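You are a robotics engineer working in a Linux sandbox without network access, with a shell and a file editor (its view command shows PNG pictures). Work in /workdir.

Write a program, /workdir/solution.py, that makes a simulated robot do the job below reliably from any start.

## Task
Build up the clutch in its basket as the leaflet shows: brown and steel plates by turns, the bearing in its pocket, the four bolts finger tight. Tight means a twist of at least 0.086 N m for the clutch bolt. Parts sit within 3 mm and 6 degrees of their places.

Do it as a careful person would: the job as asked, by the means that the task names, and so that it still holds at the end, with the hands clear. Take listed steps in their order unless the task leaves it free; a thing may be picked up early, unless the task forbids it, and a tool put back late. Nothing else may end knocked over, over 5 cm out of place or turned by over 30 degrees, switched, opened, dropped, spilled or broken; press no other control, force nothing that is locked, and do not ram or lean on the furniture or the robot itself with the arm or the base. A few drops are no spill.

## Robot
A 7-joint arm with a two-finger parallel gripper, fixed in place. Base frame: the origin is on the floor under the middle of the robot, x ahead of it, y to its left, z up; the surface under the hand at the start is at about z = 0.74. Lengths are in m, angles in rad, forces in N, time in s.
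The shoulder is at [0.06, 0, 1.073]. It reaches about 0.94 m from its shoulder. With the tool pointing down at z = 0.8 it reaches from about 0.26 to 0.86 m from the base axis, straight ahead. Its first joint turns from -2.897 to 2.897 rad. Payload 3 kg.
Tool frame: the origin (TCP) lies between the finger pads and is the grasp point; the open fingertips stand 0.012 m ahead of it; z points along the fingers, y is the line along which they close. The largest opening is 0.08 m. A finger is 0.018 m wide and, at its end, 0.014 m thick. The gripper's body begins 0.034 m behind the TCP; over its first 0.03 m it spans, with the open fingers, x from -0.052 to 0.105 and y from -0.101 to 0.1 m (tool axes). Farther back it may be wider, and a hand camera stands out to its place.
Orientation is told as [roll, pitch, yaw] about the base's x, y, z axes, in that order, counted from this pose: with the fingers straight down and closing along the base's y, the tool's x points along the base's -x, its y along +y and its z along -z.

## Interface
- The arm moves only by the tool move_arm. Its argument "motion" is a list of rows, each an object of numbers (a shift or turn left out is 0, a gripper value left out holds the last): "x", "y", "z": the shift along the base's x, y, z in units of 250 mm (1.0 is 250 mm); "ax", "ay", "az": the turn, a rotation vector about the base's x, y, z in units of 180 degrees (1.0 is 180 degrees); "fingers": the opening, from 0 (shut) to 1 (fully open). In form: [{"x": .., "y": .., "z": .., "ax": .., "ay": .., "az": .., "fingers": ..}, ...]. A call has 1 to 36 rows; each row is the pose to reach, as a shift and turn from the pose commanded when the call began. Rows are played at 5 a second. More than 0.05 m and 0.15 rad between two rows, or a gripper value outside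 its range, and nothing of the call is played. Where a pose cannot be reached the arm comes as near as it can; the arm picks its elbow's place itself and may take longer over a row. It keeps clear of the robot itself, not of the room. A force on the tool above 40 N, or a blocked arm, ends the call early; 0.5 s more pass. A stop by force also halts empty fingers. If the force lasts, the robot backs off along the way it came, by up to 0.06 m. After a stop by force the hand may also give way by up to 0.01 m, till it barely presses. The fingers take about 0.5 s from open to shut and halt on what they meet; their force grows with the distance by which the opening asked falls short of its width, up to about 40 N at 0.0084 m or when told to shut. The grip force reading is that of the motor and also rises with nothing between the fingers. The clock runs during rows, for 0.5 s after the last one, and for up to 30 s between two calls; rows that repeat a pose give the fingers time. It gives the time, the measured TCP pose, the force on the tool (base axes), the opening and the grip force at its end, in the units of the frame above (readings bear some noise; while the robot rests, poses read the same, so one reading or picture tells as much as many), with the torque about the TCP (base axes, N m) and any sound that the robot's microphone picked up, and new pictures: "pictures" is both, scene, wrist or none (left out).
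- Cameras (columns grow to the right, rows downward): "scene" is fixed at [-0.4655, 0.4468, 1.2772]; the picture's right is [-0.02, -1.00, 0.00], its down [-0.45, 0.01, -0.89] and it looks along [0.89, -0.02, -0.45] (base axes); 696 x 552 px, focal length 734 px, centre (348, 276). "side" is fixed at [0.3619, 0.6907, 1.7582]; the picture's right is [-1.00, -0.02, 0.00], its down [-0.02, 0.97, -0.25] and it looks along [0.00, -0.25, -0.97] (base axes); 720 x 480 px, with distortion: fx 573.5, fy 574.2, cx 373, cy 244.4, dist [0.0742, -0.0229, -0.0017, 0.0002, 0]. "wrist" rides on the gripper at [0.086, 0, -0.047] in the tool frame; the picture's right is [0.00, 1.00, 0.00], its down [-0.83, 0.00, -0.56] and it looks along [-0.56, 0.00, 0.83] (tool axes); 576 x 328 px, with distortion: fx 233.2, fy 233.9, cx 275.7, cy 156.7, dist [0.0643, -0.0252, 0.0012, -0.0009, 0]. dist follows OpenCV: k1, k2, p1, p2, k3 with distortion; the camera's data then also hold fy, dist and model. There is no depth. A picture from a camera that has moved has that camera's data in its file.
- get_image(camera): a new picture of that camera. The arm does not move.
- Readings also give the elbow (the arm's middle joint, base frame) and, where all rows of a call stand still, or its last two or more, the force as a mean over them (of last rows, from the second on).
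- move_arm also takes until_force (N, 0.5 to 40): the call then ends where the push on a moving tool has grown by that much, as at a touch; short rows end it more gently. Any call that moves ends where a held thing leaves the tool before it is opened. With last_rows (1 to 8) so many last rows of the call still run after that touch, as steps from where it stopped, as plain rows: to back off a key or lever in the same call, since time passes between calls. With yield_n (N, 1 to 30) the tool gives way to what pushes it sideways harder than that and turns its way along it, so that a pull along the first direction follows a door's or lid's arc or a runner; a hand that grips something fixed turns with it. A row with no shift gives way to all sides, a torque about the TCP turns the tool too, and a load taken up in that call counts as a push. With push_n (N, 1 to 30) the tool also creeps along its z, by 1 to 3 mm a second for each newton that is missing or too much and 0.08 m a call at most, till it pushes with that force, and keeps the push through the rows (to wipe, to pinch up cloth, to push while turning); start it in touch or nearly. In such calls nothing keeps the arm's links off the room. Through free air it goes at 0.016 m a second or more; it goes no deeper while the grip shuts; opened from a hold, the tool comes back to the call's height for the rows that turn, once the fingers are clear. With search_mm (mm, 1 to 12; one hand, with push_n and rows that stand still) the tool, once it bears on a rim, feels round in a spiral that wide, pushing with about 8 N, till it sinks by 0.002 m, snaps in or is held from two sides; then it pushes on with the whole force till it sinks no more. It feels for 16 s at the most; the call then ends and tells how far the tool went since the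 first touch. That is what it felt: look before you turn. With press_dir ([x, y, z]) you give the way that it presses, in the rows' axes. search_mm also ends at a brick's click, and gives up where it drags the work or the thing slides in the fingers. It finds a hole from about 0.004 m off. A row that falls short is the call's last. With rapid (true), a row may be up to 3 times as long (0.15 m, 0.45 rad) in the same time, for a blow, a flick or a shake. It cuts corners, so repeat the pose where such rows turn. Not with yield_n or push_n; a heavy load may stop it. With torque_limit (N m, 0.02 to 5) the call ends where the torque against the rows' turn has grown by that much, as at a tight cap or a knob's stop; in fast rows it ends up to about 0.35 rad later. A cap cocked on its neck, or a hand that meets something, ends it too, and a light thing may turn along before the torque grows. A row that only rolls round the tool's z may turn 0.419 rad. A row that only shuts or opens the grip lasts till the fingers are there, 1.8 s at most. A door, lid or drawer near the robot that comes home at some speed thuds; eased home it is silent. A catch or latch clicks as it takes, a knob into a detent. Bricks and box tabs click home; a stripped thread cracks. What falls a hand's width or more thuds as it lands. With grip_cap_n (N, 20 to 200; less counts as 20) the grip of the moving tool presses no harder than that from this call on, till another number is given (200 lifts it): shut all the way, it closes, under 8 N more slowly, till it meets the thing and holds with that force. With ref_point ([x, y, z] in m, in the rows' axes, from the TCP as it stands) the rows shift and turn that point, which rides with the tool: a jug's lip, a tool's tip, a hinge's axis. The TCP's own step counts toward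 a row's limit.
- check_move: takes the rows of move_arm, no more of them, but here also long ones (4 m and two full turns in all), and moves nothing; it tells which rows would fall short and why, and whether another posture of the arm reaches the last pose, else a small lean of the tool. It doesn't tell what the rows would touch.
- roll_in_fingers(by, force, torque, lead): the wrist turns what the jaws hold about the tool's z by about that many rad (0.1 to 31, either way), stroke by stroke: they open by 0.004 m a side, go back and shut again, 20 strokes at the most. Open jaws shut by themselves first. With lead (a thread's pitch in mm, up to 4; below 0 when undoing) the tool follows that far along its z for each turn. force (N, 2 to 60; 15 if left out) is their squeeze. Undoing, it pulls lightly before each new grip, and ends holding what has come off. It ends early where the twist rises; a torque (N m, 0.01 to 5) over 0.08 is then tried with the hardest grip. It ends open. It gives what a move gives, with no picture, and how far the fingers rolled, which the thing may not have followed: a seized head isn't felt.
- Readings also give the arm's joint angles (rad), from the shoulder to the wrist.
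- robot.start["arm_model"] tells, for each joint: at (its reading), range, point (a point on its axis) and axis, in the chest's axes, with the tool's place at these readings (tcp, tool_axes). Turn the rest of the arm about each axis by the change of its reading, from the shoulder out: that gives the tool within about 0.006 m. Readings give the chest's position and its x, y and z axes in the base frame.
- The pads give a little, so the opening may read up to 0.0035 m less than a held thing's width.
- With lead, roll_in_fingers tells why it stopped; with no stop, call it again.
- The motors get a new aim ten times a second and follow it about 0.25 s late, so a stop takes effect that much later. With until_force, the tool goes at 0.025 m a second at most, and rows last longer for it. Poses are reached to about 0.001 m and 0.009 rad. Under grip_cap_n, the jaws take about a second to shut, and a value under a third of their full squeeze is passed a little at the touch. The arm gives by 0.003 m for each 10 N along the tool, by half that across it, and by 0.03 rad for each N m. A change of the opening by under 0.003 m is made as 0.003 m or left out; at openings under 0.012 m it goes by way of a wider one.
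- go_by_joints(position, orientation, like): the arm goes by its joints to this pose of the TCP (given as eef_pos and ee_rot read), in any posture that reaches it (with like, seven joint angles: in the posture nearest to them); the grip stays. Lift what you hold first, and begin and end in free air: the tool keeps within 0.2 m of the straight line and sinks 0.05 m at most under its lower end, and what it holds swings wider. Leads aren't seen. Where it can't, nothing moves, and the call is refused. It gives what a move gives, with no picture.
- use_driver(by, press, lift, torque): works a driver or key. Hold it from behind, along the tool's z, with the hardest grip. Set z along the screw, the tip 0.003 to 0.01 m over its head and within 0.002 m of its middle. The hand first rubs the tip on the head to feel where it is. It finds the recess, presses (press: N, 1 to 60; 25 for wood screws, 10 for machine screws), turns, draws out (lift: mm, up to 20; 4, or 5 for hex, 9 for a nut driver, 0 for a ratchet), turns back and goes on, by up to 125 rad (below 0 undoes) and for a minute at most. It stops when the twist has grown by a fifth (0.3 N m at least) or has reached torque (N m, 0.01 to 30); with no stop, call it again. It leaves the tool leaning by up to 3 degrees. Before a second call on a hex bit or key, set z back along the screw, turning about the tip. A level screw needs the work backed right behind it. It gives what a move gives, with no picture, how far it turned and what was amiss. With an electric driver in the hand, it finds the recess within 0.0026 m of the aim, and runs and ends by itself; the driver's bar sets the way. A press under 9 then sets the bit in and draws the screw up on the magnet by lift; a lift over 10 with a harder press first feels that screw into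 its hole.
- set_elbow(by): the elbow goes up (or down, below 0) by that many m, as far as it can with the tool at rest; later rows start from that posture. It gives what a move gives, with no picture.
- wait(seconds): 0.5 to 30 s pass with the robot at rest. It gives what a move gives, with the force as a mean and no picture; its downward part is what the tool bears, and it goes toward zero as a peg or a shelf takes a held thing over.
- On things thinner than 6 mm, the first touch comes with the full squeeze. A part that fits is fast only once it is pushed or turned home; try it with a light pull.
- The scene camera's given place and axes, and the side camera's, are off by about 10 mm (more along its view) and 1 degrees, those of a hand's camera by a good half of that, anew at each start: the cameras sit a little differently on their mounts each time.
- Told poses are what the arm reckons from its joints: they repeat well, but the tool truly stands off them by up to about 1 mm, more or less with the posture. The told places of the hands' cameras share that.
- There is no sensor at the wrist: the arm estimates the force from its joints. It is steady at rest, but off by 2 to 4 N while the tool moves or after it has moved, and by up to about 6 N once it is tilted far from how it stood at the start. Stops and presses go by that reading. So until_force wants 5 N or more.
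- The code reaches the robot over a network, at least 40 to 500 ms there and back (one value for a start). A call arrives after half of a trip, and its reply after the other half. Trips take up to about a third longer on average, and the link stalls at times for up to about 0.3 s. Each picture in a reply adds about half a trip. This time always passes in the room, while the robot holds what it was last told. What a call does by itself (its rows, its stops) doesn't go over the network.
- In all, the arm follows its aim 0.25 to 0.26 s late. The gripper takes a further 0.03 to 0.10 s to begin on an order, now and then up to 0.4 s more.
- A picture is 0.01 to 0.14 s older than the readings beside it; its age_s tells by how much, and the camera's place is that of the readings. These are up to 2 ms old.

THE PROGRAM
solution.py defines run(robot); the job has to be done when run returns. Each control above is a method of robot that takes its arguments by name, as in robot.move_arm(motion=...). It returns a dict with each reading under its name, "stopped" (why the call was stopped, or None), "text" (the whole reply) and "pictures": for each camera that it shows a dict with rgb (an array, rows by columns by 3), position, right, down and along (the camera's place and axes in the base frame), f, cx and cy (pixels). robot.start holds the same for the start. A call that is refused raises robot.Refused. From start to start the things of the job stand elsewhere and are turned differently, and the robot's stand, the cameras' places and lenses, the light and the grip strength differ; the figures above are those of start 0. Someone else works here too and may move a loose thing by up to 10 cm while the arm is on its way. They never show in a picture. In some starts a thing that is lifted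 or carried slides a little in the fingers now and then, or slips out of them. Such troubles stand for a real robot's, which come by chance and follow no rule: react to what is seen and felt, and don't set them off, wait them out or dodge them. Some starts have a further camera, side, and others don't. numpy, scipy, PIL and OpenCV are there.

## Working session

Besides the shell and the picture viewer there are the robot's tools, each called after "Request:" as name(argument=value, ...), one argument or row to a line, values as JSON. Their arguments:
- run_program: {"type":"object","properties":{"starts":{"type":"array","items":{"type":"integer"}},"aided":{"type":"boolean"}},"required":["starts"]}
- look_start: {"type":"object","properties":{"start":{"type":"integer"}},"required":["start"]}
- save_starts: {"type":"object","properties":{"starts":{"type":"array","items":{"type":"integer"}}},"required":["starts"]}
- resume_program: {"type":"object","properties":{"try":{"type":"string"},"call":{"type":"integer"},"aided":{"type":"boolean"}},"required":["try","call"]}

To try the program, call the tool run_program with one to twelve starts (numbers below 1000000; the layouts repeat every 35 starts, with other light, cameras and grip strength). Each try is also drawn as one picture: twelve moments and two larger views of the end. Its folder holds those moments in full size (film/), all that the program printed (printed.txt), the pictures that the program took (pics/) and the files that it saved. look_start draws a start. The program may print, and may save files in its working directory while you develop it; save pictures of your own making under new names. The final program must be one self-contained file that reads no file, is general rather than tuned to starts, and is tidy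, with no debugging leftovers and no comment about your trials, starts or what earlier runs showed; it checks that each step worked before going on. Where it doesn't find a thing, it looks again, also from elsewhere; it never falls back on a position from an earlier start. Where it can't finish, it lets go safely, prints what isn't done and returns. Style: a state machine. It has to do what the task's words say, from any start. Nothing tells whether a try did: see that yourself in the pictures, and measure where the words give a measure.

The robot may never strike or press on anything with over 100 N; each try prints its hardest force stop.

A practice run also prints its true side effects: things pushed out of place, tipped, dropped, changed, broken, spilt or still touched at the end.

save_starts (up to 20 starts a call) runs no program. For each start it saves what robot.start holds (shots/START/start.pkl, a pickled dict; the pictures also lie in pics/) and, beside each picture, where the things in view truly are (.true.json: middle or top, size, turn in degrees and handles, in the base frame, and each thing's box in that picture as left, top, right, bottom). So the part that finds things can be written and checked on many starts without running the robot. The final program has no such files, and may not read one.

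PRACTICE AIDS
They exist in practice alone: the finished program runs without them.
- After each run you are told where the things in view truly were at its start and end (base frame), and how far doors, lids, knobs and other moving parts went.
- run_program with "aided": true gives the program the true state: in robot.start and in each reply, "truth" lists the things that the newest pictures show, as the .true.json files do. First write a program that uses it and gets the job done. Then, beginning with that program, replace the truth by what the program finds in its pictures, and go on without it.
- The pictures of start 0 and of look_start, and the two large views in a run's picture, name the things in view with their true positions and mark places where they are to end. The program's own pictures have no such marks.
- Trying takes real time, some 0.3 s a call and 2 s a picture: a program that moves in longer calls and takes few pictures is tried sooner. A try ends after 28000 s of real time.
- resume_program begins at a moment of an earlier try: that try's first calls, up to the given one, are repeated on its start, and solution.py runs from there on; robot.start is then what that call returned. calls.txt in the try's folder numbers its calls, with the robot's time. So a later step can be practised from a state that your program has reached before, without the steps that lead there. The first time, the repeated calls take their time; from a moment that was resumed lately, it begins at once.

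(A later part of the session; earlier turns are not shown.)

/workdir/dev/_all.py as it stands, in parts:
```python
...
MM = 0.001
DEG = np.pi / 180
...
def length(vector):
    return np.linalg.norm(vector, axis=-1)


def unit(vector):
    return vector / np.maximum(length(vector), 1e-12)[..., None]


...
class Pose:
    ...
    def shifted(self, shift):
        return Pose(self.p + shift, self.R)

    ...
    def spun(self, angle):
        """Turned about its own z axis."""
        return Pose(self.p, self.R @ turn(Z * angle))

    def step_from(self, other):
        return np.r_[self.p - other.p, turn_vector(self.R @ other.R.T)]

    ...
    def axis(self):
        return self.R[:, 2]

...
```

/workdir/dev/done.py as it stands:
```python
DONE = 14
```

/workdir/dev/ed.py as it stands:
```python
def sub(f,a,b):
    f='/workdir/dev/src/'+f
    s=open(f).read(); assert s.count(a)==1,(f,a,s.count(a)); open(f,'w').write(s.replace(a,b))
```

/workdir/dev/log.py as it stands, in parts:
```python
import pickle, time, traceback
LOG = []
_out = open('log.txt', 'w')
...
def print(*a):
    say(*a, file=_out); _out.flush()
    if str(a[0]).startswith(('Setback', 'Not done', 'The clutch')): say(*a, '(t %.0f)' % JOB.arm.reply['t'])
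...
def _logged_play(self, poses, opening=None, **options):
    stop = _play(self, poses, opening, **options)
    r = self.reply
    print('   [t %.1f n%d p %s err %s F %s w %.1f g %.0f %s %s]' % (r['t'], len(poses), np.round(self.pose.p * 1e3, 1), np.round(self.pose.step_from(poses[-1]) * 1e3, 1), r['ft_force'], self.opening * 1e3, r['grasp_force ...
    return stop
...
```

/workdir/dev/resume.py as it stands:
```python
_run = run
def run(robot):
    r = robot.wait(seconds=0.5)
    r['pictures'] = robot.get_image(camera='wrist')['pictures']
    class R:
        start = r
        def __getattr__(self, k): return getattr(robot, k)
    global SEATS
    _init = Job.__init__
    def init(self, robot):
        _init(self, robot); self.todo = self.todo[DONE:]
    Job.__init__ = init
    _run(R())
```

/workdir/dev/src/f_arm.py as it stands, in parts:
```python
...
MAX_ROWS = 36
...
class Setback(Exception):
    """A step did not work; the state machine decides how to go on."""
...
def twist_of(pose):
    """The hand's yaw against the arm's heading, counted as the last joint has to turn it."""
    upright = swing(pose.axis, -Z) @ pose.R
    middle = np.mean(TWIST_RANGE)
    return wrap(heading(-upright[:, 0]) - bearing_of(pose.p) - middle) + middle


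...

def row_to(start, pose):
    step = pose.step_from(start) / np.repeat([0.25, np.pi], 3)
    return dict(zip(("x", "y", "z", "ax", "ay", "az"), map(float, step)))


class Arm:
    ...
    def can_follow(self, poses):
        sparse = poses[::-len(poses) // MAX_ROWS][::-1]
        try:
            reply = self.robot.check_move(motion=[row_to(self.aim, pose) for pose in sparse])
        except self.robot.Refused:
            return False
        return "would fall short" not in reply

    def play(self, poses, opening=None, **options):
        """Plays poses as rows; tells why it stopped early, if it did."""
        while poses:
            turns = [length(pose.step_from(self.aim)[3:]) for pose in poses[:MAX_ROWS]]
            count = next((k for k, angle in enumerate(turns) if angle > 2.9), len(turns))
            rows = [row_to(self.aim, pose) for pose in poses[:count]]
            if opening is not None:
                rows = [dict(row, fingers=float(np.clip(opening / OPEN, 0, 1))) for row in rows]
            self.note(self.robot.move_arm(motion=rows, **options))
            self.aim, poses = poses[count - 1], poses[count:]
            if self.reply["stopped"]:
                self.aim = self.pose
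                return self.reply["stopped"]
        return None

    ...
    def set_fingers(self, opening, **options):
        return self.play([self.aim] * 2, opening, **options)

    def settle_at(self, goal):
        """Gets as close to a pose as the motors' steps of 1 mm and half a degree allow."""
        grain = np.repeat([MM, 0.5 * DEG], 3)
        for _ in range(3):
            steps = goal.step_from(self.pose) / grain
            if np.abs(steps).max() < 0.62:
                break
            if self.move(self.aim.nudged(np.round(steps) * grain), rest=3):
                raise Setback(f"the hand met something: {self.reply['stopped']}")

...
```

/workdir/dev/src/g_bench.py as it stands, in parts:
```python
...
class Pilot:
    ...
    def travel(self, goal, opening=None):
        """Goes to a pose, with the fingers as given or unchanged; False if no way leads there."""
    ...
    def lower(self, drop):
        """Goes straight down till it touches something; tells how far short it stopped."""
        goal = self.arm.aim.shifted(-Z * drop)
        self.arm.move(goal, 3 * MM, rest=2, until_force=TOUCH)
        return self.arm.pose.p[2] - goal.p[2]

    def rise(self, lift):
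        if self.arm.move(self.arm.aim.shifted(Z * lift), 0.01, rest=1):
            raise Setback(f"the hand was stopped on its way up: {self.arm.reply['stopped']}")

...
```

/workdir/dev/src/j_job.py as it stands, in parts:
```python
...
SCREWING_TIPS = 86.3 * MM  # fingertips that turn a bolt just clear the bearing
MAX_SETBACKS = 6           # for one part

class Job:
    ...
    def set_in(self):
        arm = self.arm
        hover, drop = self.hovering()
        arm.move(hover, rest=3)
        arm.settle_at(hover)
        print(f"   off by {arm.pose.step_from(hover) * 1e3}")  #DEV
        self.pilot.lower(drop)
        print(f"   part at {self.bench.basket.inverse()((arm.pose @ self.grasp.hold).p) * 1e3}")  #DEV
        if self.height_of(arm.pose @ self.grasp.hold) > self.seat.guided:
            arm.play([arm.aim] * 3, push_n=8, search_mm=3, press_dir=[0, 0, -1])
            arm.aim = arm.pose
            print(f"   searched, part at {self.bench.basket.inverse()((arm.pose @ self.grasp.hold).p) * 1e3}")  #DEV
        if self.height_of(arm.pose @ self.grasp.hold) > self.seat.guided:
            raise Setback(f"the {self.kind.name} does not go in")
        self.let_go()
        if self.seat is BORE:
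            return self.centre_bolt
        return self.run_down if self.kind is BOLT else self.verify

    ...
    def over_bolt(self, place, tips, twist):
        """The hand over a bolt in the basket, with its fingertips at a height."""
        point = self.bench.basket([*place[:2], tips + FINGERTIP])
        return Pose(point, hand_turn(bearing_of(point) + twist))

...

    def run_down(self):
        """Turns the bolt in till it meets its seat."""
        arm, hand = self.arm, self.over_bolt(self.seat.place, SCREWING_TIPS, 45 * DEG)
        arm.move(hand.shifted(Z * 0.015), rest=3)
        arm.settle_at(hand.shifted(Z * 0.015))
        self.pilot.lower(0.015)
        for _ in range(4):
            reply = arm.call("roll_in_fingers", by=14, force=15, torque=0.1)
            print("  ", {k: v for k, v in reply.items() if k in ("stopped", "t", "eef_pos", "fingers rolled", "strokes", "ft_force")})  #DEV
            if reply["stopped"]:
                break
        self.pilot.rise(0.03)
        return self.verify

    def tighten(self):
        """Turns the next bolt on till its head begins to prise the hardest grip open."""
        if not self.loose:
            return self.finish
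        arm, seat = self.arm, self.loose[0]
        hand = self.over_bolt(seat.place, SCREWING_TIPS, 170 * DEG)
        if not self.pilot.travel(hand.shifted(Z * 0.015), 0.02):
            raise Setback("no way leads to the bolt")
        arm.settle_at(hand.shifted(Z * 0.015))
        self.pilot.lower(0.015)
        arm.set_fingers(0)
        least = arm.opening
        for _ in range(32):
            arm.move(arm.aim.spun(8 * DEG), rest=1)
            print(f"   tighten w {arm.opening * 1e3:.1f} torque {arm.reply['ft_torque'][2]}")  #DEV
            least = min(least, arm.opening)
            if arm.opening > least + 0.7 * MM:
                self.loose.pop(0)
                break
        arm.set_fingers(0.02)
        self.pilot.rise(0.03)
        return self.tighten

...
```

Request:
run_program(
  starts=[0,1,3,4,9,12],
  aided=true,
)

```text
start 0: the program ran to its end; ended at 20 s after 6 calls; force stops 0; side effects: none; picture: runs/023_start0/film.png
truly, at the start (base frame, m): friction plate middle [0.325, 0.377, 0.752], turned -45.0 degrees; steel plate middle [0.464, 0.203, 0.751], turned -41.0 degrees; friction plate middle [0.161, 0.535, 0.752], turned -45.0 degrees; steel plate middle [0.553, 0.299, 0.751], turned -46.0 degrees; friction plate middle [0.255, 0.629, 0.752], turned -45.0 degrees; steel plate middle [0.67, 0.412, 0.748], turned -46.0 degrees; friction plate middle [0.349, 0.723, 0.752], turned -45.0 degrees; pressure plate middle [0.473, 0.595, 0.749], turned -126.0 degrees; clutch spring middle [0.325, 0.541, 0.752], turned -136.0 degrees; clutch spring middle [0.421, 0.668, 0.752], turned -20.0 degrees; clutch spring middle [0.338, 0.598, 0.752], turned 101.0 degrees; clutch spring middle [0.269, 0.527, 0.752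], turned 157.0 degrees; lifter plate middle [0.225, 0.413, 0.749], turned -45.0 degrees; release bearing middle [0.409, 0.32, 0.745], turned -154.0 degrees; clutch bolt middle [0.436, 0.364, 0.748], turned -98.0 degrees; clutch bolt middle [0.455, 0.4, 0.748], turned 32.0 degrees
truly, at the end (base frame, m): friction plate middle [0.325, 0.377, 0.752], turned -45.0 degrees; steel plate middle [0.464, 0.203, 0.751], turned -41.0 degrees; friction plate middle [0.161, 0.535, 0.752], turned -45.0 degrees; steel plate middle [0.553, 0.299, 0.751], turned -46.0 degrees; friction plate middle [0.255, 0.629, 0.752], turned -45.0 degrees; steel plate middle [0.67, 0.412, 0.748], turned -46.0 degrees; friction plate middle [0.349, 0.723, 0.752], turned -45.0 degrees; pressure plate middle [0.473, 0.595, 0.749], turned -126.0 degrees; clutch spring middle [0.325, 0.541, 0.752], turned -136.0 degrees; clutch spring middle [0.421, 0.668, 0.752], turned -20.0 degrees; clutch spring middle [0.338, 0.598, 0.752], turned 101.0 degrees; clutch spring middle [0.269, 0.527, 0.752], turned 157.0 degrees; lifter plate middle [0.225, 0.413, 0.749], turned -45.0 degrees; release bearing middle [0.409, 0.32, 0.745], turned -154.0 degrees; clutch bolt middle [0.436, 0.364, 0.748], turned -98.0 degrees; clutch bolt middle [0.455, 0.4, 0.748], turned 32.0 degrees
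1563 1573 -47 ['would fall short: row 25, 26, 27, 28, 29 (row 25: the arm wo', 'every row is in reach'] 20.3

start 1: the program ran to its end; ended at 20 s after 6 calls; force stops 0; side effects: none; picture: runs/023_start1/film.png
truly, at the start (base frame, m): friction plate middle [0.378, 0.456, 0.752], turned -49.0 degrees; steel plate middle [0.556, 0.293, 0.751], turned -46.0 degrees; friction plate middle [0.231, 0.606, 0.752], turned -45.0 degrees; steel plate middle [0.624, 0.404, 0.751], turned -45.0 degrees; friction plate middle [0.325, 0.7, 0.752], turned -45.0 degrees; steel plate middle [0.725, 0.459, 0.751], turned -49.0 degrees; friction plate middle [0.419, 0.794, 0.752], turned -45.0 degrees; pressure plate middle [0.585, 0.693, 0.749], turned -35.0 degrees; clutch spring middle [0.352, 0.553, 0.752], turned 73.0 degrees; clutch spring middle [0.403, 0.353, 0.752], turned 30.0 degrees; clutch spring middle [0.695, 0.613, 0.752], turned -117.0 degrees; clutch spring middle [0.384, 0.634, 0.752], turned 130.0 degrees; lifter plate middle [0.3, 0.521, 0.753], turned -40.0 degrees; release bearing middle [0.489, 0.384, 0.745], turned 176.0 degrees; clutch bolt middle [0.523, 0.478, 0.748], turned 69.0 degrees; clutch bolt middle [0.569, 0.46, 0.755], turned -45.0 degrees
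truly, at the end (base frame, m): friction plate middle [0.378, 0.456, 0.752], turned -49.0 degrees; steel plate middle [0.556, 0.293, 0.751], turned -46.0 degrees; friction plate middle [0.231, 0.606, 0.752], turned -45.0 degrees; steel plate middle [0.624, 0.404, 0.751], turned -45.0 degrees; friction plate middle [0.325, 0.7, 0.752], turned -45.0 degrees; steel plate middle [0.725, 0.459, 0.751], turned -49.0 degrees; friction plate middle [0.419, 0.794, 0.752], turned -45.0 degrees; pressure plate middle [0.585, 0.693, 0.749], turned -35.0 degrees; clutch spring middle [0.352, 0.553, 0.752], turned 73.0 degrees; clutch spring middle [0.403, 0.353, 0.752], turned 30.0 degrees; clutch spring middle [0.695, 0.613, 0.752], turned -117.0 degrees; clutch spring middle [0.384, 0.634, 0.752], turned 130.0 degrees; lifter plate middle [0.3, 0.521, 0.753], turned -40.0 degrees; release bearing middle [0.489, 0.384, 0.745], turned 176.0 degrees; clutch bolt middle [0.523, 0.478, 0.748], turned 69.0 degrees; clutch bolt middle [0.569, 0.46, 0.755], turned -45.0 degrees
1553 1564 -38 ['would fall short: row 26, 27, 28, 29 (row 26: the arm would ', 'every row is in reach'] 20.3

start 3: the program ran to its end; ended at 21 s after 6 calls; force stops 0; side effects: none; picture: runs/023_start3/film.png
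truly, at the start (base frame, m): friction plate middle [0.216, 0.34, 0.752], turned -42.0 degrees; steel plate middle [0.374, 0.188, 0.751], turned -49.0 degrees; friction plate middle [0.054, 0.5, 0.752], turned -45.0 degrees; steel plate middle [0.466, 0.275, 0.751], turned -46.0 degrees; friction plate middle [0.156, 0.601, 0.752], turned -45.0 degrees; steel plate middle [0.573, 0.379, 0.75], turned -57.0 degrees; friction plate middle [0.243, 0.688, 0.752], turned -45.0 degrees; pressure plate middle [0.432, 0.551, 0.749], turned -122.0 degrees; clutch spring middle [0.382, 0.685, 0.752], turned -71.0 degrees; clutch spring middle [0.29, 0.556, 0.752], turned -142.0 degrees; clutch spring middle [0.352, 0.625, 0.752], turned 41.0 degrees; clutch spring middle [0.52, 0.464, 0.752], turned -7.0 degrees; lifter plate middle [0.185, 0.469, 0.743], turned -45.0 degrees; release bearing middle [0.292, 0.26, 0.745], turned -86.0 degrees; clutch bolt middle [0.326, 0.355, 0.748], turned -10.0 degrees; clutch bolt middle [0.374, 0.375, 0.748], turned -9.0 degrees
truly, at the end (base frame, m): friction plate middle [0.216, 0.34, 0.752], turned -42.0 degrees; steel plate middle [0.374, 0.188, 0.751], turned -49.0 degrees; friction plate middle [0.054, 0.5, 0.752], turned -45.0 degrees; steel plate middle [0.466, 0.275, 0.751], turned -46.0 degrees; friction plate middle [0.156, 0.601, 0.752], turned -45.0 degrees; steel plate middle [0.573, 0.379, 0.75], turned -57.0 degrees; friction plate middle [0.243, 0.688, 0.752], turned -45.0 degrees; pressure plate middle [0.432, 0.551, 0.749], turned -122.0 degrees; clutch spring middle [0.382, 0.685, 0.752], turned -71.0 degrees; clutch spring middle [0.29, 0.556, 0.752], turned -142.0 degrees; clutch spring middle [0.352, 0.625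, 0.752], turned 41.0 degrees; clutch spring middle [0.52, 0.464, 0.752], turned -7.0 degrees; lifter plate middle [0.185, 0.469, 0.743], turned -45.0 degrees; release bearing middle [0.292, 0.26, 0.745], turned -86.0 degrees; clutch bolt middle [0.326, 0.355, 0.748], turned -10.0 degrees; clutch bolt middle [0.374, 0.375, 0.748], turned -9.0 degrees
1553 1563 -60 ['would fall short: row 23, 24, 25, 26, 27, 28, 29 (row 23: th', 'every row is in reach'] 20.9

start 4: the program ran to its end; ended at 20 s after 6 calls; force stops 0; side effects: none; picture: runs/023_start4/film.png
truly, at the start (base frame, m): friction plate middle [0.257, 0.37, 0.752], turned -40.0 degrees; steel plate middle [0.396, 0.216, 0.751], turned -47.0 degrees; friction plate middle [0.09, 0.535, 0.752], turned -45.0 degrees; steel plate middle [0.494, 0.305, 0.751], turned -45.0 degrees; friction plate middle [0.191, 0.63, 0.752], turned -45.0 degrees; steel plate middle [0.581, 0.437, 0.747], turned -40.0 degrees; friction plate middle [0.278, 0.723, 0.752], turned -45.0 degrees; pressure plate middle [0.368, 0.647, 0.749], turned -38.0 degrees; clutch spring middle [0.431, 0.575, 0.752], turned 155.0 degrees; clutch spring middle [0.138, 0.376, 0.752], turned 95.0 degrees; clutch spring middle [0.273, 0.542, 0.752], turned 146.0 degrees; clutch spring middle [0.465, 0.547, 0.752], turned -93.0 degrees; lifter plate middle [0.153, 0.447, 0.753], turned -51.0 degrees; release bearing middle [0.353, 0.294, 0.745], turned 134.0 degrees; clutch bolt middle [0.369, 0.394, 0.748], turned 0.0 degrees; clutch bolt middle [0.413, 0.338, 0.748], turned -76.0 degrees
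truly, at the end (base frame, m): friction plate middle [0.257, 0.37, 0.752], turned -40.0 degrees; steel plate middle [0.396, 0.216, 0.751], turned -47.0 degrees; friction plate middle [0.09, 0.535, 0.752], turned -45.0 degrees; steel plate middle [0.494, 0.305, 0.751], turned -45.0 degrees; friction plate middle [0.191, 0.63, 0.752], turned -45.0 degrees; steel plate middle [0.581, 0.437, 0.747], turned -40.0 degrees; friction plate middle [0.278, 0.723, 0.752], turned -45.0 degrees; pressure plate middle [0.368, 0.647, 0.749], turned -38.0 degrees; clutch spring middle [0.431, 0.575, 0.752], turned 155.0 degrees; clutch spring middle [0.138, 0.376, 0.752], turned 95.0 degrees; clutch spring middle [0.273, 0.542, 0.752], turned 146.0 degrees; clutch spring middle [0.465, 0.547, 0.752], turned -93.0 degrees; lifter plate middle [0.153, 0.447, 0.753], turned -51.0 degrees; release bearing middle [0.353, 0.294, 0.745], turned 134.0 degrees; clutch bolt middle [0.369, 0.394, 0.748], turned 0.0 degrees; clutch bolt middle [0.413, 0.338, 0.748], turned -76.0 degrees
1551 1561 -26 ['would fall short: row 27, 28, 29 (row 27: joint 2, 7 at its ', 'every row is in reach'] 20.2

start 9: the program ran to its end; ended at 21 s after 6 calls; force stops 0; side effects: none; picture: runs/023_start9/film.png
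truly, at the start (base frame, m): friction plate middle [0.274, 0.417, 0.752], turned -41.0 degrees; steel plate middle [0.422, 0.274, 0.751], turned -50.0 degrees; friction plate middle [0.125, 0.571, 0.752], turned -45.0 degrees; steel plate middle [0.529, 0.341, 0.751], turned -45.0 degrees; friction plate middle [0.268, 0.618, 0.747], turned -46.0 degrees; steel plate middle [0.627, 0.405, 0.751], turned -46.0 degrees; friction plate middle [0.372, 0.79, 0.747], turned -51.0 degrees; pressure plate middle [0.511, 0.61, 0.749], turned 50.0 degrees; clutch spring middle [0.471, 0.49, 0.752], turned 176.0 degrees; clutch spring middle [0.396, 0.375, 0.752], turned -14.0 degrees; clutch spring middle [0.59, 0.545, 0.752], turned -75.0 degrees; clutch spring middle [0.408, 0.631, 0.752], turned -21.0 degrees; lifter plate middle [0.183, 0.471, 0.752], turned -39.0 degrees; release bearing middle [0.301, 0.312, 0.745], turned 54.0 degrees; clutch bolt middle [0.428, 0.39, 0.755], turned -45.0 degrees; clutch bolt middle [0.485, 0.408, 0.748], turned 169.0 degrees
truly, at the end (base frame, m): friction plate middle [0.274, 0.417, 0.752], turned -41.0 degrees; steel plate middle [0.422, 0.274, 0.751], turned -50.0 degrees; friction plate middle [0.125, 0.571, 0.752], turned -45.0 degrees; steel plate middle [0.529, 0.341, 0.751], turned -45.0 degrees; friction plate middle [0.268, 0.618, 0.747], turned -46.0 degrees; steel plate middle [0.627, 0.405, 0.751], turned -46.0 degrees; friction plate middle [0.372, 0.79, 0.747], turned -51.0 degrees; pressure plate middle [0.511, 0.61, 0.749], turned 50.0 degrees; clutch spring middle [0.471, 0.49, 0.752], turned 176.0 degrees; clutch spring middle [0.396, 0.375, 0.752], turned -14.0 degrees; clutch spring middle [0.59, 0.545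, 0.752], turned -75.0 degrees; clutch spring middle [0.408, 0.631, 0.752], turned -21.0 degrees; lifter plate middle [0.183, 0.471, 0.752], turned -39.0 degrees; release bearing middle [0.301, 0.312, 0.745], turned 54.0 degrees; clutch bolt middle [0.428, 0.39, 0.755], turned -45.0 degrees; clutch bolt middle [0.485, 0.408, 0.748], turned 169.0 degrees
1552 1562 -23 ['would fall short: row 27, 28, 29 (row 27: the arm would meet', 'every row is in reach'] 20.9

start 12: the program ran to its end; ended at 21 s after 6 calls; force stops 0; side effects: none; picture: runs/023_start12/film.png
truly, at the start (base frame, m): friction plate middle [0.439, 0.375, 0.752], turned -49.0 degrees; steel plate middle [0.595, 0.225, 0.751], turned -45.0 degrees; friction plate middle [0.305, 0.536, 0.752], turned -46.0 degrees; steel plate middle [0.72, 0.315, 0.751], turned -42.0 degrees; friction plate middle [0.413, 0.624, 0.752], turned -47.0 degrees; steel plate middle [0.798, 0.485, 0.746], turned -43.0 degrees; friction plate middle [0.49, 0.723, 0.752], turned -45.0 degrees; pressure plate middle [0.697, 0.566, 0.749], turned -119.0 degrees; clutch spring middle [0.569, 0.374, 0.752], turned -42.0 degrees; clutch spring middle [0.569, 0.68, 0.752], turned 50.0 degrees; clutch spring middle [0.527, 0.612, 0.752], turned -81.0 degrees; clutch spring middle [0.609, 0.631, 0.752], turned -102.0 degrees; lifter plate middle [0.378, 0.454, 0.753], turned -45.0 degrees; release bearing middle [0.489, 0.284, 0.745], turned 19.0 degrees; clutch bolt middle [0.57, 0.316, 0.748], turned -39.0 degrees; clutch bolt middle [0.669, 0.383, 0.748], turned -120.0 degrees
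truly, at the end (base frame, m): friction plate middle [0.439, 0.375, 0.752], turned -49.0 degrees; steel plate middle [0.595, 0.225, 0.751], turned -45.0 degrees; friction plate middle [0.305, 0.536, 0.752], turned -46.0 degrees; steel plate middle [0.72, 0.315, 0.751], turned -42.0 degrees; friction plate middle [0.413, 0.624, 0.752], turned -47.0 degrees; steel plate middle [0.798, 0.485, 0.746], turned -43.0 degrees; friction plate middle [0.49, 0.723, 0.752], turned -45.0 degrees; pressure plate middle [0.697, 0.566, 0.749], turned -119.0 degrees; clutch spring middle [0.569, 0.374, 0.752], turned -42.0 degrees; clutch spring middle [0.569, 0.68, 0.752], turned 50.0 degrees; clutch spring middle [0.527, 0.612, 0.752], turned -81.0 degrees; clutch spring middle [0.609, 0.631, 0.752], turned -102.0 degrees; lifter plate middle [0.378, 0.454, 0.753], turned -45.0 degrees; release bearing middle [0.489, 0.284, 0.745], turned 19.0 degrees; clutch bolt middle [0.57, 0.316, 0.748], turned -39.0 degrees; clutch bolt middle [0.669, 0.383, 0.748], turned -120.0 degrees
1565 1576 -63 ['would fall short: row 23, 24, 25, 26, 27, 28, 29 (row 23: th', 'every row is in reach'] 20.5
```

```bash
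cd /workdir/dev; python3 - <<'E'
from ed import sub
sub('f_arm.py','''def row_to(start, pose):
    step = pose.step_from(start) / np.repeat([0.25, np.pi], 3)
    return dict(zip(("x", "y", "z", "ax", "ay", "az"), map(float, step)))
''','''def rows_through(start, poses):
    """Poses as rows of a call, whose turns go on past half a turn without a jump."""
    rows, turned = [], np.zeros(3)
    for pose in poses:
        shift, short = np.split(pose.step_from(start), 2)
        turned = min(short, short - 2 * np.pi * unit(short), key=lambda way: length(way - turned))
        values = np.r_[shift / 0.25, turned / np.pi].tolist()
        rows.append(dict(zip(("x", "y", "z", "ax", "ay", "az"), values)))
    return rows
''')
sub('f_arm.py','motion=[row_to(self.aim, pose) for pose in sparse]','motion=rows_through(self.aim, sparse)')
sub('f_arm.py','''            turns = [length(pose.step_from(self.aim)[3:]) for pose in poses[:MAX_ROWS]]
            count = next((k for k, angle in enumerate(turns) if angle > 2.9), len(turns))
            rows = [row_to(self.aim, pose) for pose in poses[:count]]
''','''            rows = rows_through(self.aim, poses[:MAX_ROWS])
''')
sub('f_arm.py','self.aim, poses = poses[count - 1], poses[count:]','self.aim, poses = poses[len(rows) - 1], poses[len(rows):]')
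sub('f_arm.py','''    def settle_at(self, goal):''','''    def roll(self, angle, opening, **options):
        """Sets the fingers and then turns the hand about its own axis."""
        angles = np.linspace(0, angle, int(np.ceil(abs(angle) / 0.38)) + 1)
        return self.play([self.aim.spun(a) for a in (*angles, angle)], opening, **options)

    def settle_at(self, goal):''')
s=open('src/j_job.py').read()
a=s.index('    def run_down(self):'); b=s.index('    def tighten(self):')
s=s[:a]+'''    def reach_bolt(self, seat):
        """Brings the open fingers down around a bolt's head, at the start of a stroke."""
        above = self.over_bolt(seat.place, SCREWING_TIPS + 0.015, STROKE_START)
        if not self.pilot.travel(above, BOLT_FREE):
            raise Setback("no way leads to the bolt")
        self.arm.settle_at(above)
        if self.pilot.lower(0.015) > 2 * MM:
            raise Setback("the fingers do not get around the bolt")

    def run_down(self):
        """Turns the bolt in, stroke by stroke, till it meets its seat."""
        arm = self.arm
        self.reach_bolt(self.seat)
        for _ in range(14):
            seated = arm.roll(STROKE, 0, torque_limit=0.1)
            print(f"   stroke twist {twist_of(arm.pose) / DEG:.0f} w {arm.opening * 1e3:.1f} torque {arm.reply['ft_torque']} q {arm.reply['joint angles']}")  #DEV
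            if seated:
                break
            arm.roll(-STROKE, BOLT_FREE)
        arm.set_fingers(BOLT_FREE)
        self.pilot.rise(0.03)
        return self.verify

'''+s[b:]
s=s.replace('''        arm, seat = self.arm, self.loose[0]
        hand = self.over_bolt(seat.place, SCREWING_TIPS, 170 * DEG)
        if not self.pilot.travel(hand.shifted(Z * 0.015), 0.02):
            raise Setback("no way leads to the bolt")
        arm.settle_at(hand.shifted(Z * 0.015))
        self.pilot.lower(0.015)
''','''        arm = self.arm
        self.reach_bolt(self.loose[0])
''').replace('MAX_SETBACKS = 6 ','''STROKE, STROKE_START = 240 * DEG, 165 * DEG   # of the hand that screws
BOLT_FREE = 19 * MM        # the opening that turns freely around a bolt's head
MAX_SETBACKS = 6 ''')
open('src/j_job.py','w').write(s)
s=open('log.py').read()
s=s.replace("print('   [t %.1f n%d","print('   [t %.1f real %.0f n%d").replace("% (r['t'], len(poses)","% (r['t'], time.time() - T0, len(poses)").replace("LOG = []","LOG = []; T0 = time.time()")
s=s.replace("r['ft_force'], self.opening","r['ft_force'] + r['ft_torque'][2:], self.opening")
open('log.py','w').write(s)
s=open('resume.py').read().replace("self.todo[DONE:]","self.todo[DONE:UNTIL]")
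open('resume.py','w').write(s)
E
echo "DONE, UNTIL = 14, 15" > done.py; python3 build.py log.py resume.py done.py; awk '$2>855 && $2<865' /workdir/runs/022_start3/calls.txt
```

```text
523 856.6 s move_arm
524 856.8 s get_image
525 860.9 s move_arm
526 861.1 s get_image
527 861.5 s check_move
```

Request:
resume_program(
  try="021_start3",
  call=507,
)

```text
start 3: the program ran to its end; ended at 1178 s after 207 calls; force stops 0; side effects: cl bolt0 is still touched; picture: runs/024_start3/film.png
truly, at the start (base frame, m): friction plate middle [0.216, 0.34, 0.752], turned -42.0 degrees; steel plate middle [0.374, 0.188, 0.751], turned -49.0 degrees; friction plate middle [0.054, 0.5, 0.752], turned -45.0 degrees; steel plate middle [0.466, 0.275, 0.751], turned -46.0 degrees; friction plate middle [0.156, 0.601, 0.752], turned -45.0 degrees; steel plate middle [0.573, 0.379, 0.75], turned -57.0 degrees; friction plate middle [0.243, 0.688, 0.752], turned -45.0 degrees; pressure plate middle [0.432, 0.551, 0.749], turned -122.0 degrees; clutch spring middle [0.382, 0.685, 0.752], turned -71.0 degrees; clutch spring middle [0.29, 0.556, 0.752], turned -142.0 degrees; clutch spring middle [0.352, 0.625, 0.752], turned 41.0 degrees; clutch spring middle [0.52, 0.464, 0.752], turned -7.0 degrees; lifter plate middle [0.185, 0.469, 0.743], turned -45.0 degrees; release bearing middle [0.292, 0.26, 0.745], turned -86.0 degrees; clutch bolt middle [0.326, 0.355, 0.748], turned -10.0 degrees; clutch bolt middle [0.374, 0.375, 0.748], turned -9.0 degrees
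truly, at the end (base frame, m): friction plate middle [0.315, 0.446, 0.767], turned 45.0 degrees; friction plate middle [0.314, 0.445, 0.772], turned -45.0 degrees; friction plate middle [0.315, 0.446, 0.777], turned -45.0 degrees; friction plate middle [0.315, 0.447, 0.783], turned -45.0 degrees; pressure plate middle [0.315, 0.446, 0.794], turned -45.0 degrees; clutch spring middle [0.34, 0.447, 0.801], turned -26.0 degrees; clutch spring middle [0.29, 0.447, 0.801], turned -172.0 degrees; clutch spring middle [0.315, 0.422, 0.801], turned 40.0 degrees; clutch spring middle [0.315, 0.471, 0.801], turned 9.0 degrees; lifter plate middle [0.315, 0.446, 0.816], turned -45.0 degrees; release bearing middle [0.315, 0.446, 0.82], turned -38.0 degrees; clutch bolt middle [0.315, 0.471, 0.824], turned 115.0 degrees; clutch bolt middle [0.374, 0.375, 0.748], turned -9.0 degrees; clutch bolt middle [0.438, 0.373, 0.748], turned -127.0 degrees; clutch bolt middle [0.317, 0.445, 0.824], turned -16.0 degrees; leaflet middle [0.576, 0.673, 0.873], turned -45.0 degrees
Setback: the bolt has been moved (t 902)
Setback: the bolt does not sit in its place (t 1041)
Setback: the bolt does not stand in the bearing (t 1178)
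Not done: bolt (t 1178)
```

```bash
cd /workdir/dev; sed -n '/^run_down/,$p' ../runs/024_start3/log.txt | sed 's/  */ /g' | cut -c1-230
```

```text
run_down t 1018
 [t 1023.6 real 162 n21 p [313.9 471.4 852.8] err [-0.3 0.1 -0.4 -0.7 0.7 -5.8] F [-0.9, 0.2, 0.4, 0.19] w 19.8 g 0 ]
 [t 1025.2 real 163 n4 p [313.9 471.4 852.8] err [ 0. 0. 0. -0.7 0.7 -0.7] F [-0.9, 0.2, 0.4, 0.2] w 19.8 g 0 ]
 [t 1027.3 real 164 n7 p [314. 471.3 838.4] err [ 0.1 -0.1 0.6 -0.7 0.7 -0.7] F [-1.9, 0.8, 0.0, 0.3] w 19.8 g 0 ]
 [t 1031.0 real 168 n14 p [314.1 471.2 838.4] err [ 0.2 -0.2 0.6 0.3 -2.6 -2.1] F [0.1, 1.8, 0.1, 0.05] w 12.5 g 42 ]
 stroke twist -75 w 12.5 torque [-0.16, 0.06, 0.05] q [0.813, 0.37, 0.248, 2.271, -0.183, 0.517, 1.436]
 [t 1034.5 real 171 n14 p [313.7 471.4 838.6] err [-0.2 0. 0.8 0.8 -2.1 1.3] F [-0.9, 0.7, 0.3, -0.16] w 18.5 g 0 ]
 [t 1036.0 real 172 n14 p [314.1 471. 838.6] err [ 0.2 -0.4 0.8 0.2 -3.6 -2217.1] F [-1.8, -0.4, 0.2, 0.05] w 12.5 g 42 stopped in row 3: the torque grew by the amount asked; the commanded pose is now the measured one {'stopped in
 stroke twist 158 w 12.5 torque [0.06, -0.06, 0.05] q [0.075, 0.644, 0.972, 2.215, -0.852, 0.724, -2.187]
 [t 1037.3 real 173 n2 p [314. 471. 838.6] err [-0.1 0. 0. 1.3 -1.5 -1. ] F [-0.6, 0.0, -0.1, 0.06] w 18.5 g 0 ]
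 [t 1038.8 real 174 n4 p [313.8 471.1 867.9] err [-0.3 0.1 -0.7 1.3 -1.5 -1. ] F [-1.2, 0.5, -0.8, -0.01] w 18.5 g 0 ]
verify t 1039
 [t 1041.1 real 175 n7 p [310.2 459.3 883.3] err [-0.1 0.5 -0.3 3.4 -4.2 -9.6] F [0.3, 3.1, 0.2, 0.04] w 79.9 g 0 ]
 [view 31]
 seated q 0.60 n 45 off [-0.14 0.07 4.99 -0.28 -0.46 -0. ]
Setback: the bolt does not sit in its place
recover t 1041
 [t 1043.2 real 177 n5 p [310.4 458.8 923.6] err [ 0.2 -0.5 0.3 0. 0. 0. ] F [-1.5, 0.8, -1.6, 0.12] w 79.9 g 0 ]
survey t 1043
 [t 1047.0 real 179 n14 p [ 66.6 451.9 889. ] err [ 0.5 -0.5 0.2 -3.9 4.5 4.7] F [-2.6, 2.0, 1.4, -0.05] w 79.9 g 0 ]
 [view 32]
 [t 1051.2 real 182 n11 p [185.3 338. 888.8] err [-0.4 0.6 0. -1.6 -0.6 5.8] F [-0.5, 0.8, 0.8, -0.15] w 79.9 g 0 ]
 [view 33]
 [t 1055.4 real 184 n15 p [323.8 257.5 888.5] err [ 0.5 0.1 -0.3 3.2 2.4 -9.8] F [-1.3, 1.7, -1.2, -0.01] w 79.9 g 0 ]
 [view 34]
 [t 1059.4 real 187 n13 p [469.4 404.7 888.7] err [-0.5 -0.4 -0.1 -2.3 -2. 2.9] F [-3.0, 2.4, -1.4, 0.08] w 79.9 g 0 ]
 [view 35]
 [t 1063.4 real 189 n12 p [349.8 536. 889. ] err [ 0.8 -0.4 0.2 2.5 0.8 -1.9] F [-2.1, 1.4, -0.4, 0.01] w 79.9 g 0 ]
 [view 36]
 [t 1067.1 real 192 n12 p [202.5 639. 888.7] err [-0.8 0.5 -0.1 -3.3 0.9 2.9] F [-2.0, -0.3, 0.6, -0.06] w 79.9 g 0 ]
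 [view 37]
choose t 1067
 measure bolt q 0.64 at [ 61.54 -82.52 7.3 ] tilt 103.4
 measure bolt q 0.55 at [ -7.7 -93.22 7.51] tilt 92.7
 measure bolt q 0.44 at [ 34.43 -139.23 7.18] tilt 105.1
 measure bolt q 0.18 at [-240.65 -61.98 7.76] tilt 101.2
 measure bolt q 0.17 at [-240.56 -17.25 7.58] tilt 100.6
 measure bolt q 0.18 at [-240.65 -61.98 7.76] tilt 101.2
 measure bolt q 0.17 at [-239.67 114.19 7.61] tilt 99.3
examine t 1067
 [t 1074.9 real 198 n21 p [442.8 467.6 816.1] err [ 0.6 0.1 -0. -4.9 1.9 2. ] F [-2.8, 1.6, 0.3, 0.22] w 79.9 g 0 ]
 [view 38]
 [t 1078.0 real 201 n9 p [418.7 438.8 821.5] err [-0.1 -0.2 0.7 1.9 2.3 -1.1] F [-1.8, 1.0, 0.1, 0.1] w 79.9 g 0 ]
 [view 39]
 measure bolt q 0.51 at [ 61.8 -82.53 6.82] tilt 96.7
 grasp cost 3.12 own 0.00 final False twist 114 lean 0 r 558 yaw 120 room 21 obstruction 0.00 tips 1.5
pick t 1078
 [t 1084.1 real 205 n20 p [410.7 433.6 783.7] err [-0.9 0.4 -0.7 2.4 1.4 -1.1] F [-2.4, 2.2, -0.1, -0.05] w 21.1 g 0 ]
 [view 40]
 hover q 0.31 n 48 moved [-0.24 0.03 0.06 0.06 0.05 -2.04]
 [t 1086.1 real 207 n4 p [411.9 433.3 784.8] err [ 0.2 -0.3 0.1 0. 0. 0. ] F [-2.3, 2.7, -0.4, -0.05] w 21.1 g 0 ]
 [t 1089.4 real 209 n13 p [412. 433. 753.9] err [ 0.3 -0.6 0.2 0. 0. 0. ] F [-1.2, 1.2, -0.2, -0.14] w 21.1 g 0 ]
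 [t 1090.7 real 210 n2 p [412.1 433. 754. ] err [ 0.4 -0.6 0.3 0. 0. 0. ] F [-1.3, 1.2, -0.3, -0.14] w 14.2 g 42 ]
 [t 1092.2 real 211 n4 p [412. 433.1 779.1] err [ 0.3 -0.5 0.4 0.5 1.9 -0. ] F [-1.9, 0.8, -1.8, -0.06] w 14.2 g 42 ]
put_down t 1092
 [t 1099.7 real 219 n32 p [456.8 498.2 784.1] err [ 0.5 -0.2 0.2 0.1 2.2 -3.6] F [-1.2, 1.7, -0.4, 0.07] w 14.2 g 42 ]
 [t 1102.8 real 222 n12 p [457. 498. 755.6] err [ 0.2 -0.2 1.5 0.9 -0.5 0. ] F [-1.8, 1.0, 4.9, 0.15] w 14.2 g 42 ]
 [t 1104.1 real 223 n2 p [456.9 498.1 754. ] err [ 0.1 -0.1 -0.1 0.9 -0.5 0. ] F [-1.6, 0.9, 1.7, 0.1] w 21.5 g 0 ]
 [t 1105.8 real 224 n5 p [456.6 497.8 794.4] err [-0.2 -0.4 0.3 0.9 -0.5 0. ] F [-2.0, 1.7, -0.6, 0.17] w 21.5 g 0 ]
examine t 1106
 [t 1108.6 real 226 n9 p [489. 475.3 815.4] err [ 0. 0. -0.3 -2.5 -3.1 2.2] F [-1.8, 3.0, -0.7, 0.07] w 79.9 g 0 ]
 [view 41]
 [t 1111.7 real 228 n9 p [460.2 497.3 820.9] err [ 0.3 -0.8 0.6 4.7 2.7 0.2] F [-0.5, 1.4, -0.4, 0.03] w 79.9 g 0 ]
 [view 42]
 measure bolt q 0.61 at [135.95 -60.41 7.6 ] tilt 106.8
 grasp cost 3.09 own 0.00 final False twist 98 lean 0 r 637 yaw 104 room 21 obstruction 0.00 tips 1.5
pick t 1112
 [t 1120.1 real 233 n30 p [456.6 498.3 784.1] err [-0.4 0.6 -0.3 -1. -1.7 -0.3] F [-2.4, 1.3, -0.3, -0.02] w 20.5 g 0 ]
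 [view 43]
 hover q 0.26 n 58 moved [-0.34 0.62 0.15 0.03 -0.29 3.1 ]
 [t 1123.7 real 236 n13 p [456.9 497.9 752.5] err [ 0.3 -0.4 -0.6 -1.7 1. -0. ] F [-1.6, 0.3, -2.4, 0.07] w 20.5 g 0 ]
 [t 1125.0 real 237 n2 p [456.9 497.9 752.5] err [ 0.3 -0.4 -0.6 0. 0. 0. ] F [-1.6, 0.3, -2.5, 0.07] w 14.2 g 42 ]
 [t 1126.5 real 238 n4 p [456.7 498.1 778.1] err [ 0.1 -0.2 0. -1.7 1. -0. ] F [-2.5, 1.7, -1.8, 0.09] w 14.2 g 42 ]
put_down t 1126
 [t 1128.7 real 240 n6 p [456.8 498.2 782.6] err [-0.3 0.3 0.1 1.7 -1. 0. ] F [-1.2, -0.4, 0.0, -0.01] w 14.2 g 41 ]
 [t 1131.8 real 243 n12 p [457.6 497.6 752.6] err [ 0.8 -0.6 0. 0. 0. 0. ] F [-0.6, 0.7, -0.4, 0.04] w 14.2 g 42 ]
 [t 1133.1 real 244 n2 p [457.5 497.6 752.6] err [ 0.7 -0.6 0. 0. 0. 0. ] F [-0.8, 0.8, -1.0, 0.04] w 21.5 g 0 ]
 [t 1134.9 real 244 n5 p [457.3 497.5 792.6] err [ 0.5 -0.7 0. 0. 0. 0. ] F [-1.7, 2.5, -1.6, 0.13] w 21.5 g 0 ]
examine t 1135
 [t 1138.5 real 246 n13 p [444.8 543.3 816.2] err [ 0. -0.7 -0.4 6.8 1.7 -0.5] F [-2.1, 2.1, 0.1, 0.22] w 79.9 g 0 ]
 [view 44]
 [t 1141.6 real 248 n9 p [449.5 506.8 821.7] err [ 0.3 -0.5 0.5 -3.8 -1.5 2. ] F [-2.2, -0.1, 0.6, -0.17] w 79.9 g 0 ]
 [view 45]
 measure bolt q 0.46 at [136.25 -60.57 6.27] tilt 99.8
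 grasp cost 2.61 own 0.21 final True twist 96 lean 12 r 637 yaw 102 room 22 obstruction 0.00 tips 1.1
pick t 1142
 [t 1146.0 real 251 n11 p [461.1 495.8 785.2] err [-0.1 0.7 -0.4 -5.2 -0.8 3.1] F [-1.7, 2.1, -1.8, 0.0] w 21.5 g 0 ]
 [view 46]
 hover q 0.31 n 48 moved [-0.36 -0.02 0.16 0.22 0.28 0.99]
 [t 1147.8 real 253 n4 p [461.1 494.6 786.2] err [ 0. -0.2 0. -0.3 0.5 0.6] F [-1.3, 1.8, -2.1, 0.02] w 21.5 g 0 ]
 [t 1151.2 real 255 n13 p [461.8 495.3 755.2] err [ 0.7 0.5 0. -0.3 0.5 -1.4] F [-1.7, 1.3, 0.0, 0.14] w 21.5 g 0 ]
 [t 1152.5 real 256 n2 p [461.8 495.3 755.2] err [ 0.7 0.5 0. -0.3 0.5 0.6] F [-1.8, 1.3, 0.0, 0.15] w 13.9 g 42 ]
 [t 1154.0 real 257 n4 p [460.7 494.5 780. ] err [-0.4 -0.3 -0.2 -0.3 0.5 0.6] F [-1.5, 0.5, -1.5, 0.13] w 13.9 g 42 ]
carry t 1154
 release at [ 0. 0. 91.], twist -74
 [t 1161.0 real 266 n30 p [325. 443.9 852.6] err [ 0.6 0.3 0.2 -4.1 -4.8 4.2] F [-1.2, 5.2, 1.5, 0.78] w 13.9 g 42 ]
check_hold t 1161
 [view 47]
 in hand q 0.27 n 14 moved [-0.94 0.01 -1.34 0.04 4.8 -2.36]
set_in t 1161
 [t 1162.8 real 268 n4 p [324.1 444. 852.4] err [-0.3 0.4 -0. -4.5 2.7 -3.9] F [-1.4, 4.7, 0.2, 0.66] w 13.9 g 42 ]
 off by [-0.28 0.37 -0.03 -4.49 2.73 -3.88]
 [t 1164.7 real 270 n7 p [324.3 443.8 844.3] err [-0.1 0.2 4.9 -0.3 6.6 -0.8] F [-2.9, 4.9, 3.0, 0.75] w 13.9 g 42 stopped in row 6: the force on the tool changed by as much as was asked; the commanded pose now lies on the row's l
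 part at [ 0.02 0.22 95.93]
 [t 1169.1 real 303 n3 p [326. 441.9 834.2] err [ 1.7 -1.9 -10.1 3.2 7.4 -1. ] F [-1.4, 4.1, 2.6, 0.67] w 13.9 g 42 stopped in row 3: it sank and bears again, or is held from two sides; the commanded pose is now the measured one {
 searched, part at [-0.14 -2.26 85.92]
 [t 1170.4 real 328 n2 p [326.7 441.8 834.1] err [ 0.7 -0.1 -0.1 -0.4 -2. -1. ] F [0.7, 2.9, 1.2, 0.48] w 21.1 g 0 ]
 [t 1172.1 real 339 n5 p [326.2 442.5 874.1] err [ 0.2 0.6 -0.1 -0.7 -1.9 -0. ] F [0.5, 4.5, -1.2, 0.74] w 21.1 g 0 ]
centre_bolt t 1172
 [t 1176.5 real 341 n17 p [314.7 446.4 855.1] err [ 0.5 0.1 -0.3 0.5 -1.9 -0.5] F [-1.6, 0.7, -2.0, 0.16] w 21.1 g 0 ]
 [t 1178.1 real 342 n6 p [314.3 446.5 847.5] err [-0.4 0.1 4.4 0. 0. 0. ] F [-1.6, 0.1, 0.6, 0.06] w 21.1 g 0 stopped in row 5: the force on the tool changed by as much as was asked; the commanded pose now lies on the row's line, 
Setback: the bolt does not stand in the bearing
recover t 1178
give_up t 1178
Not done: bolt
real time 340
```

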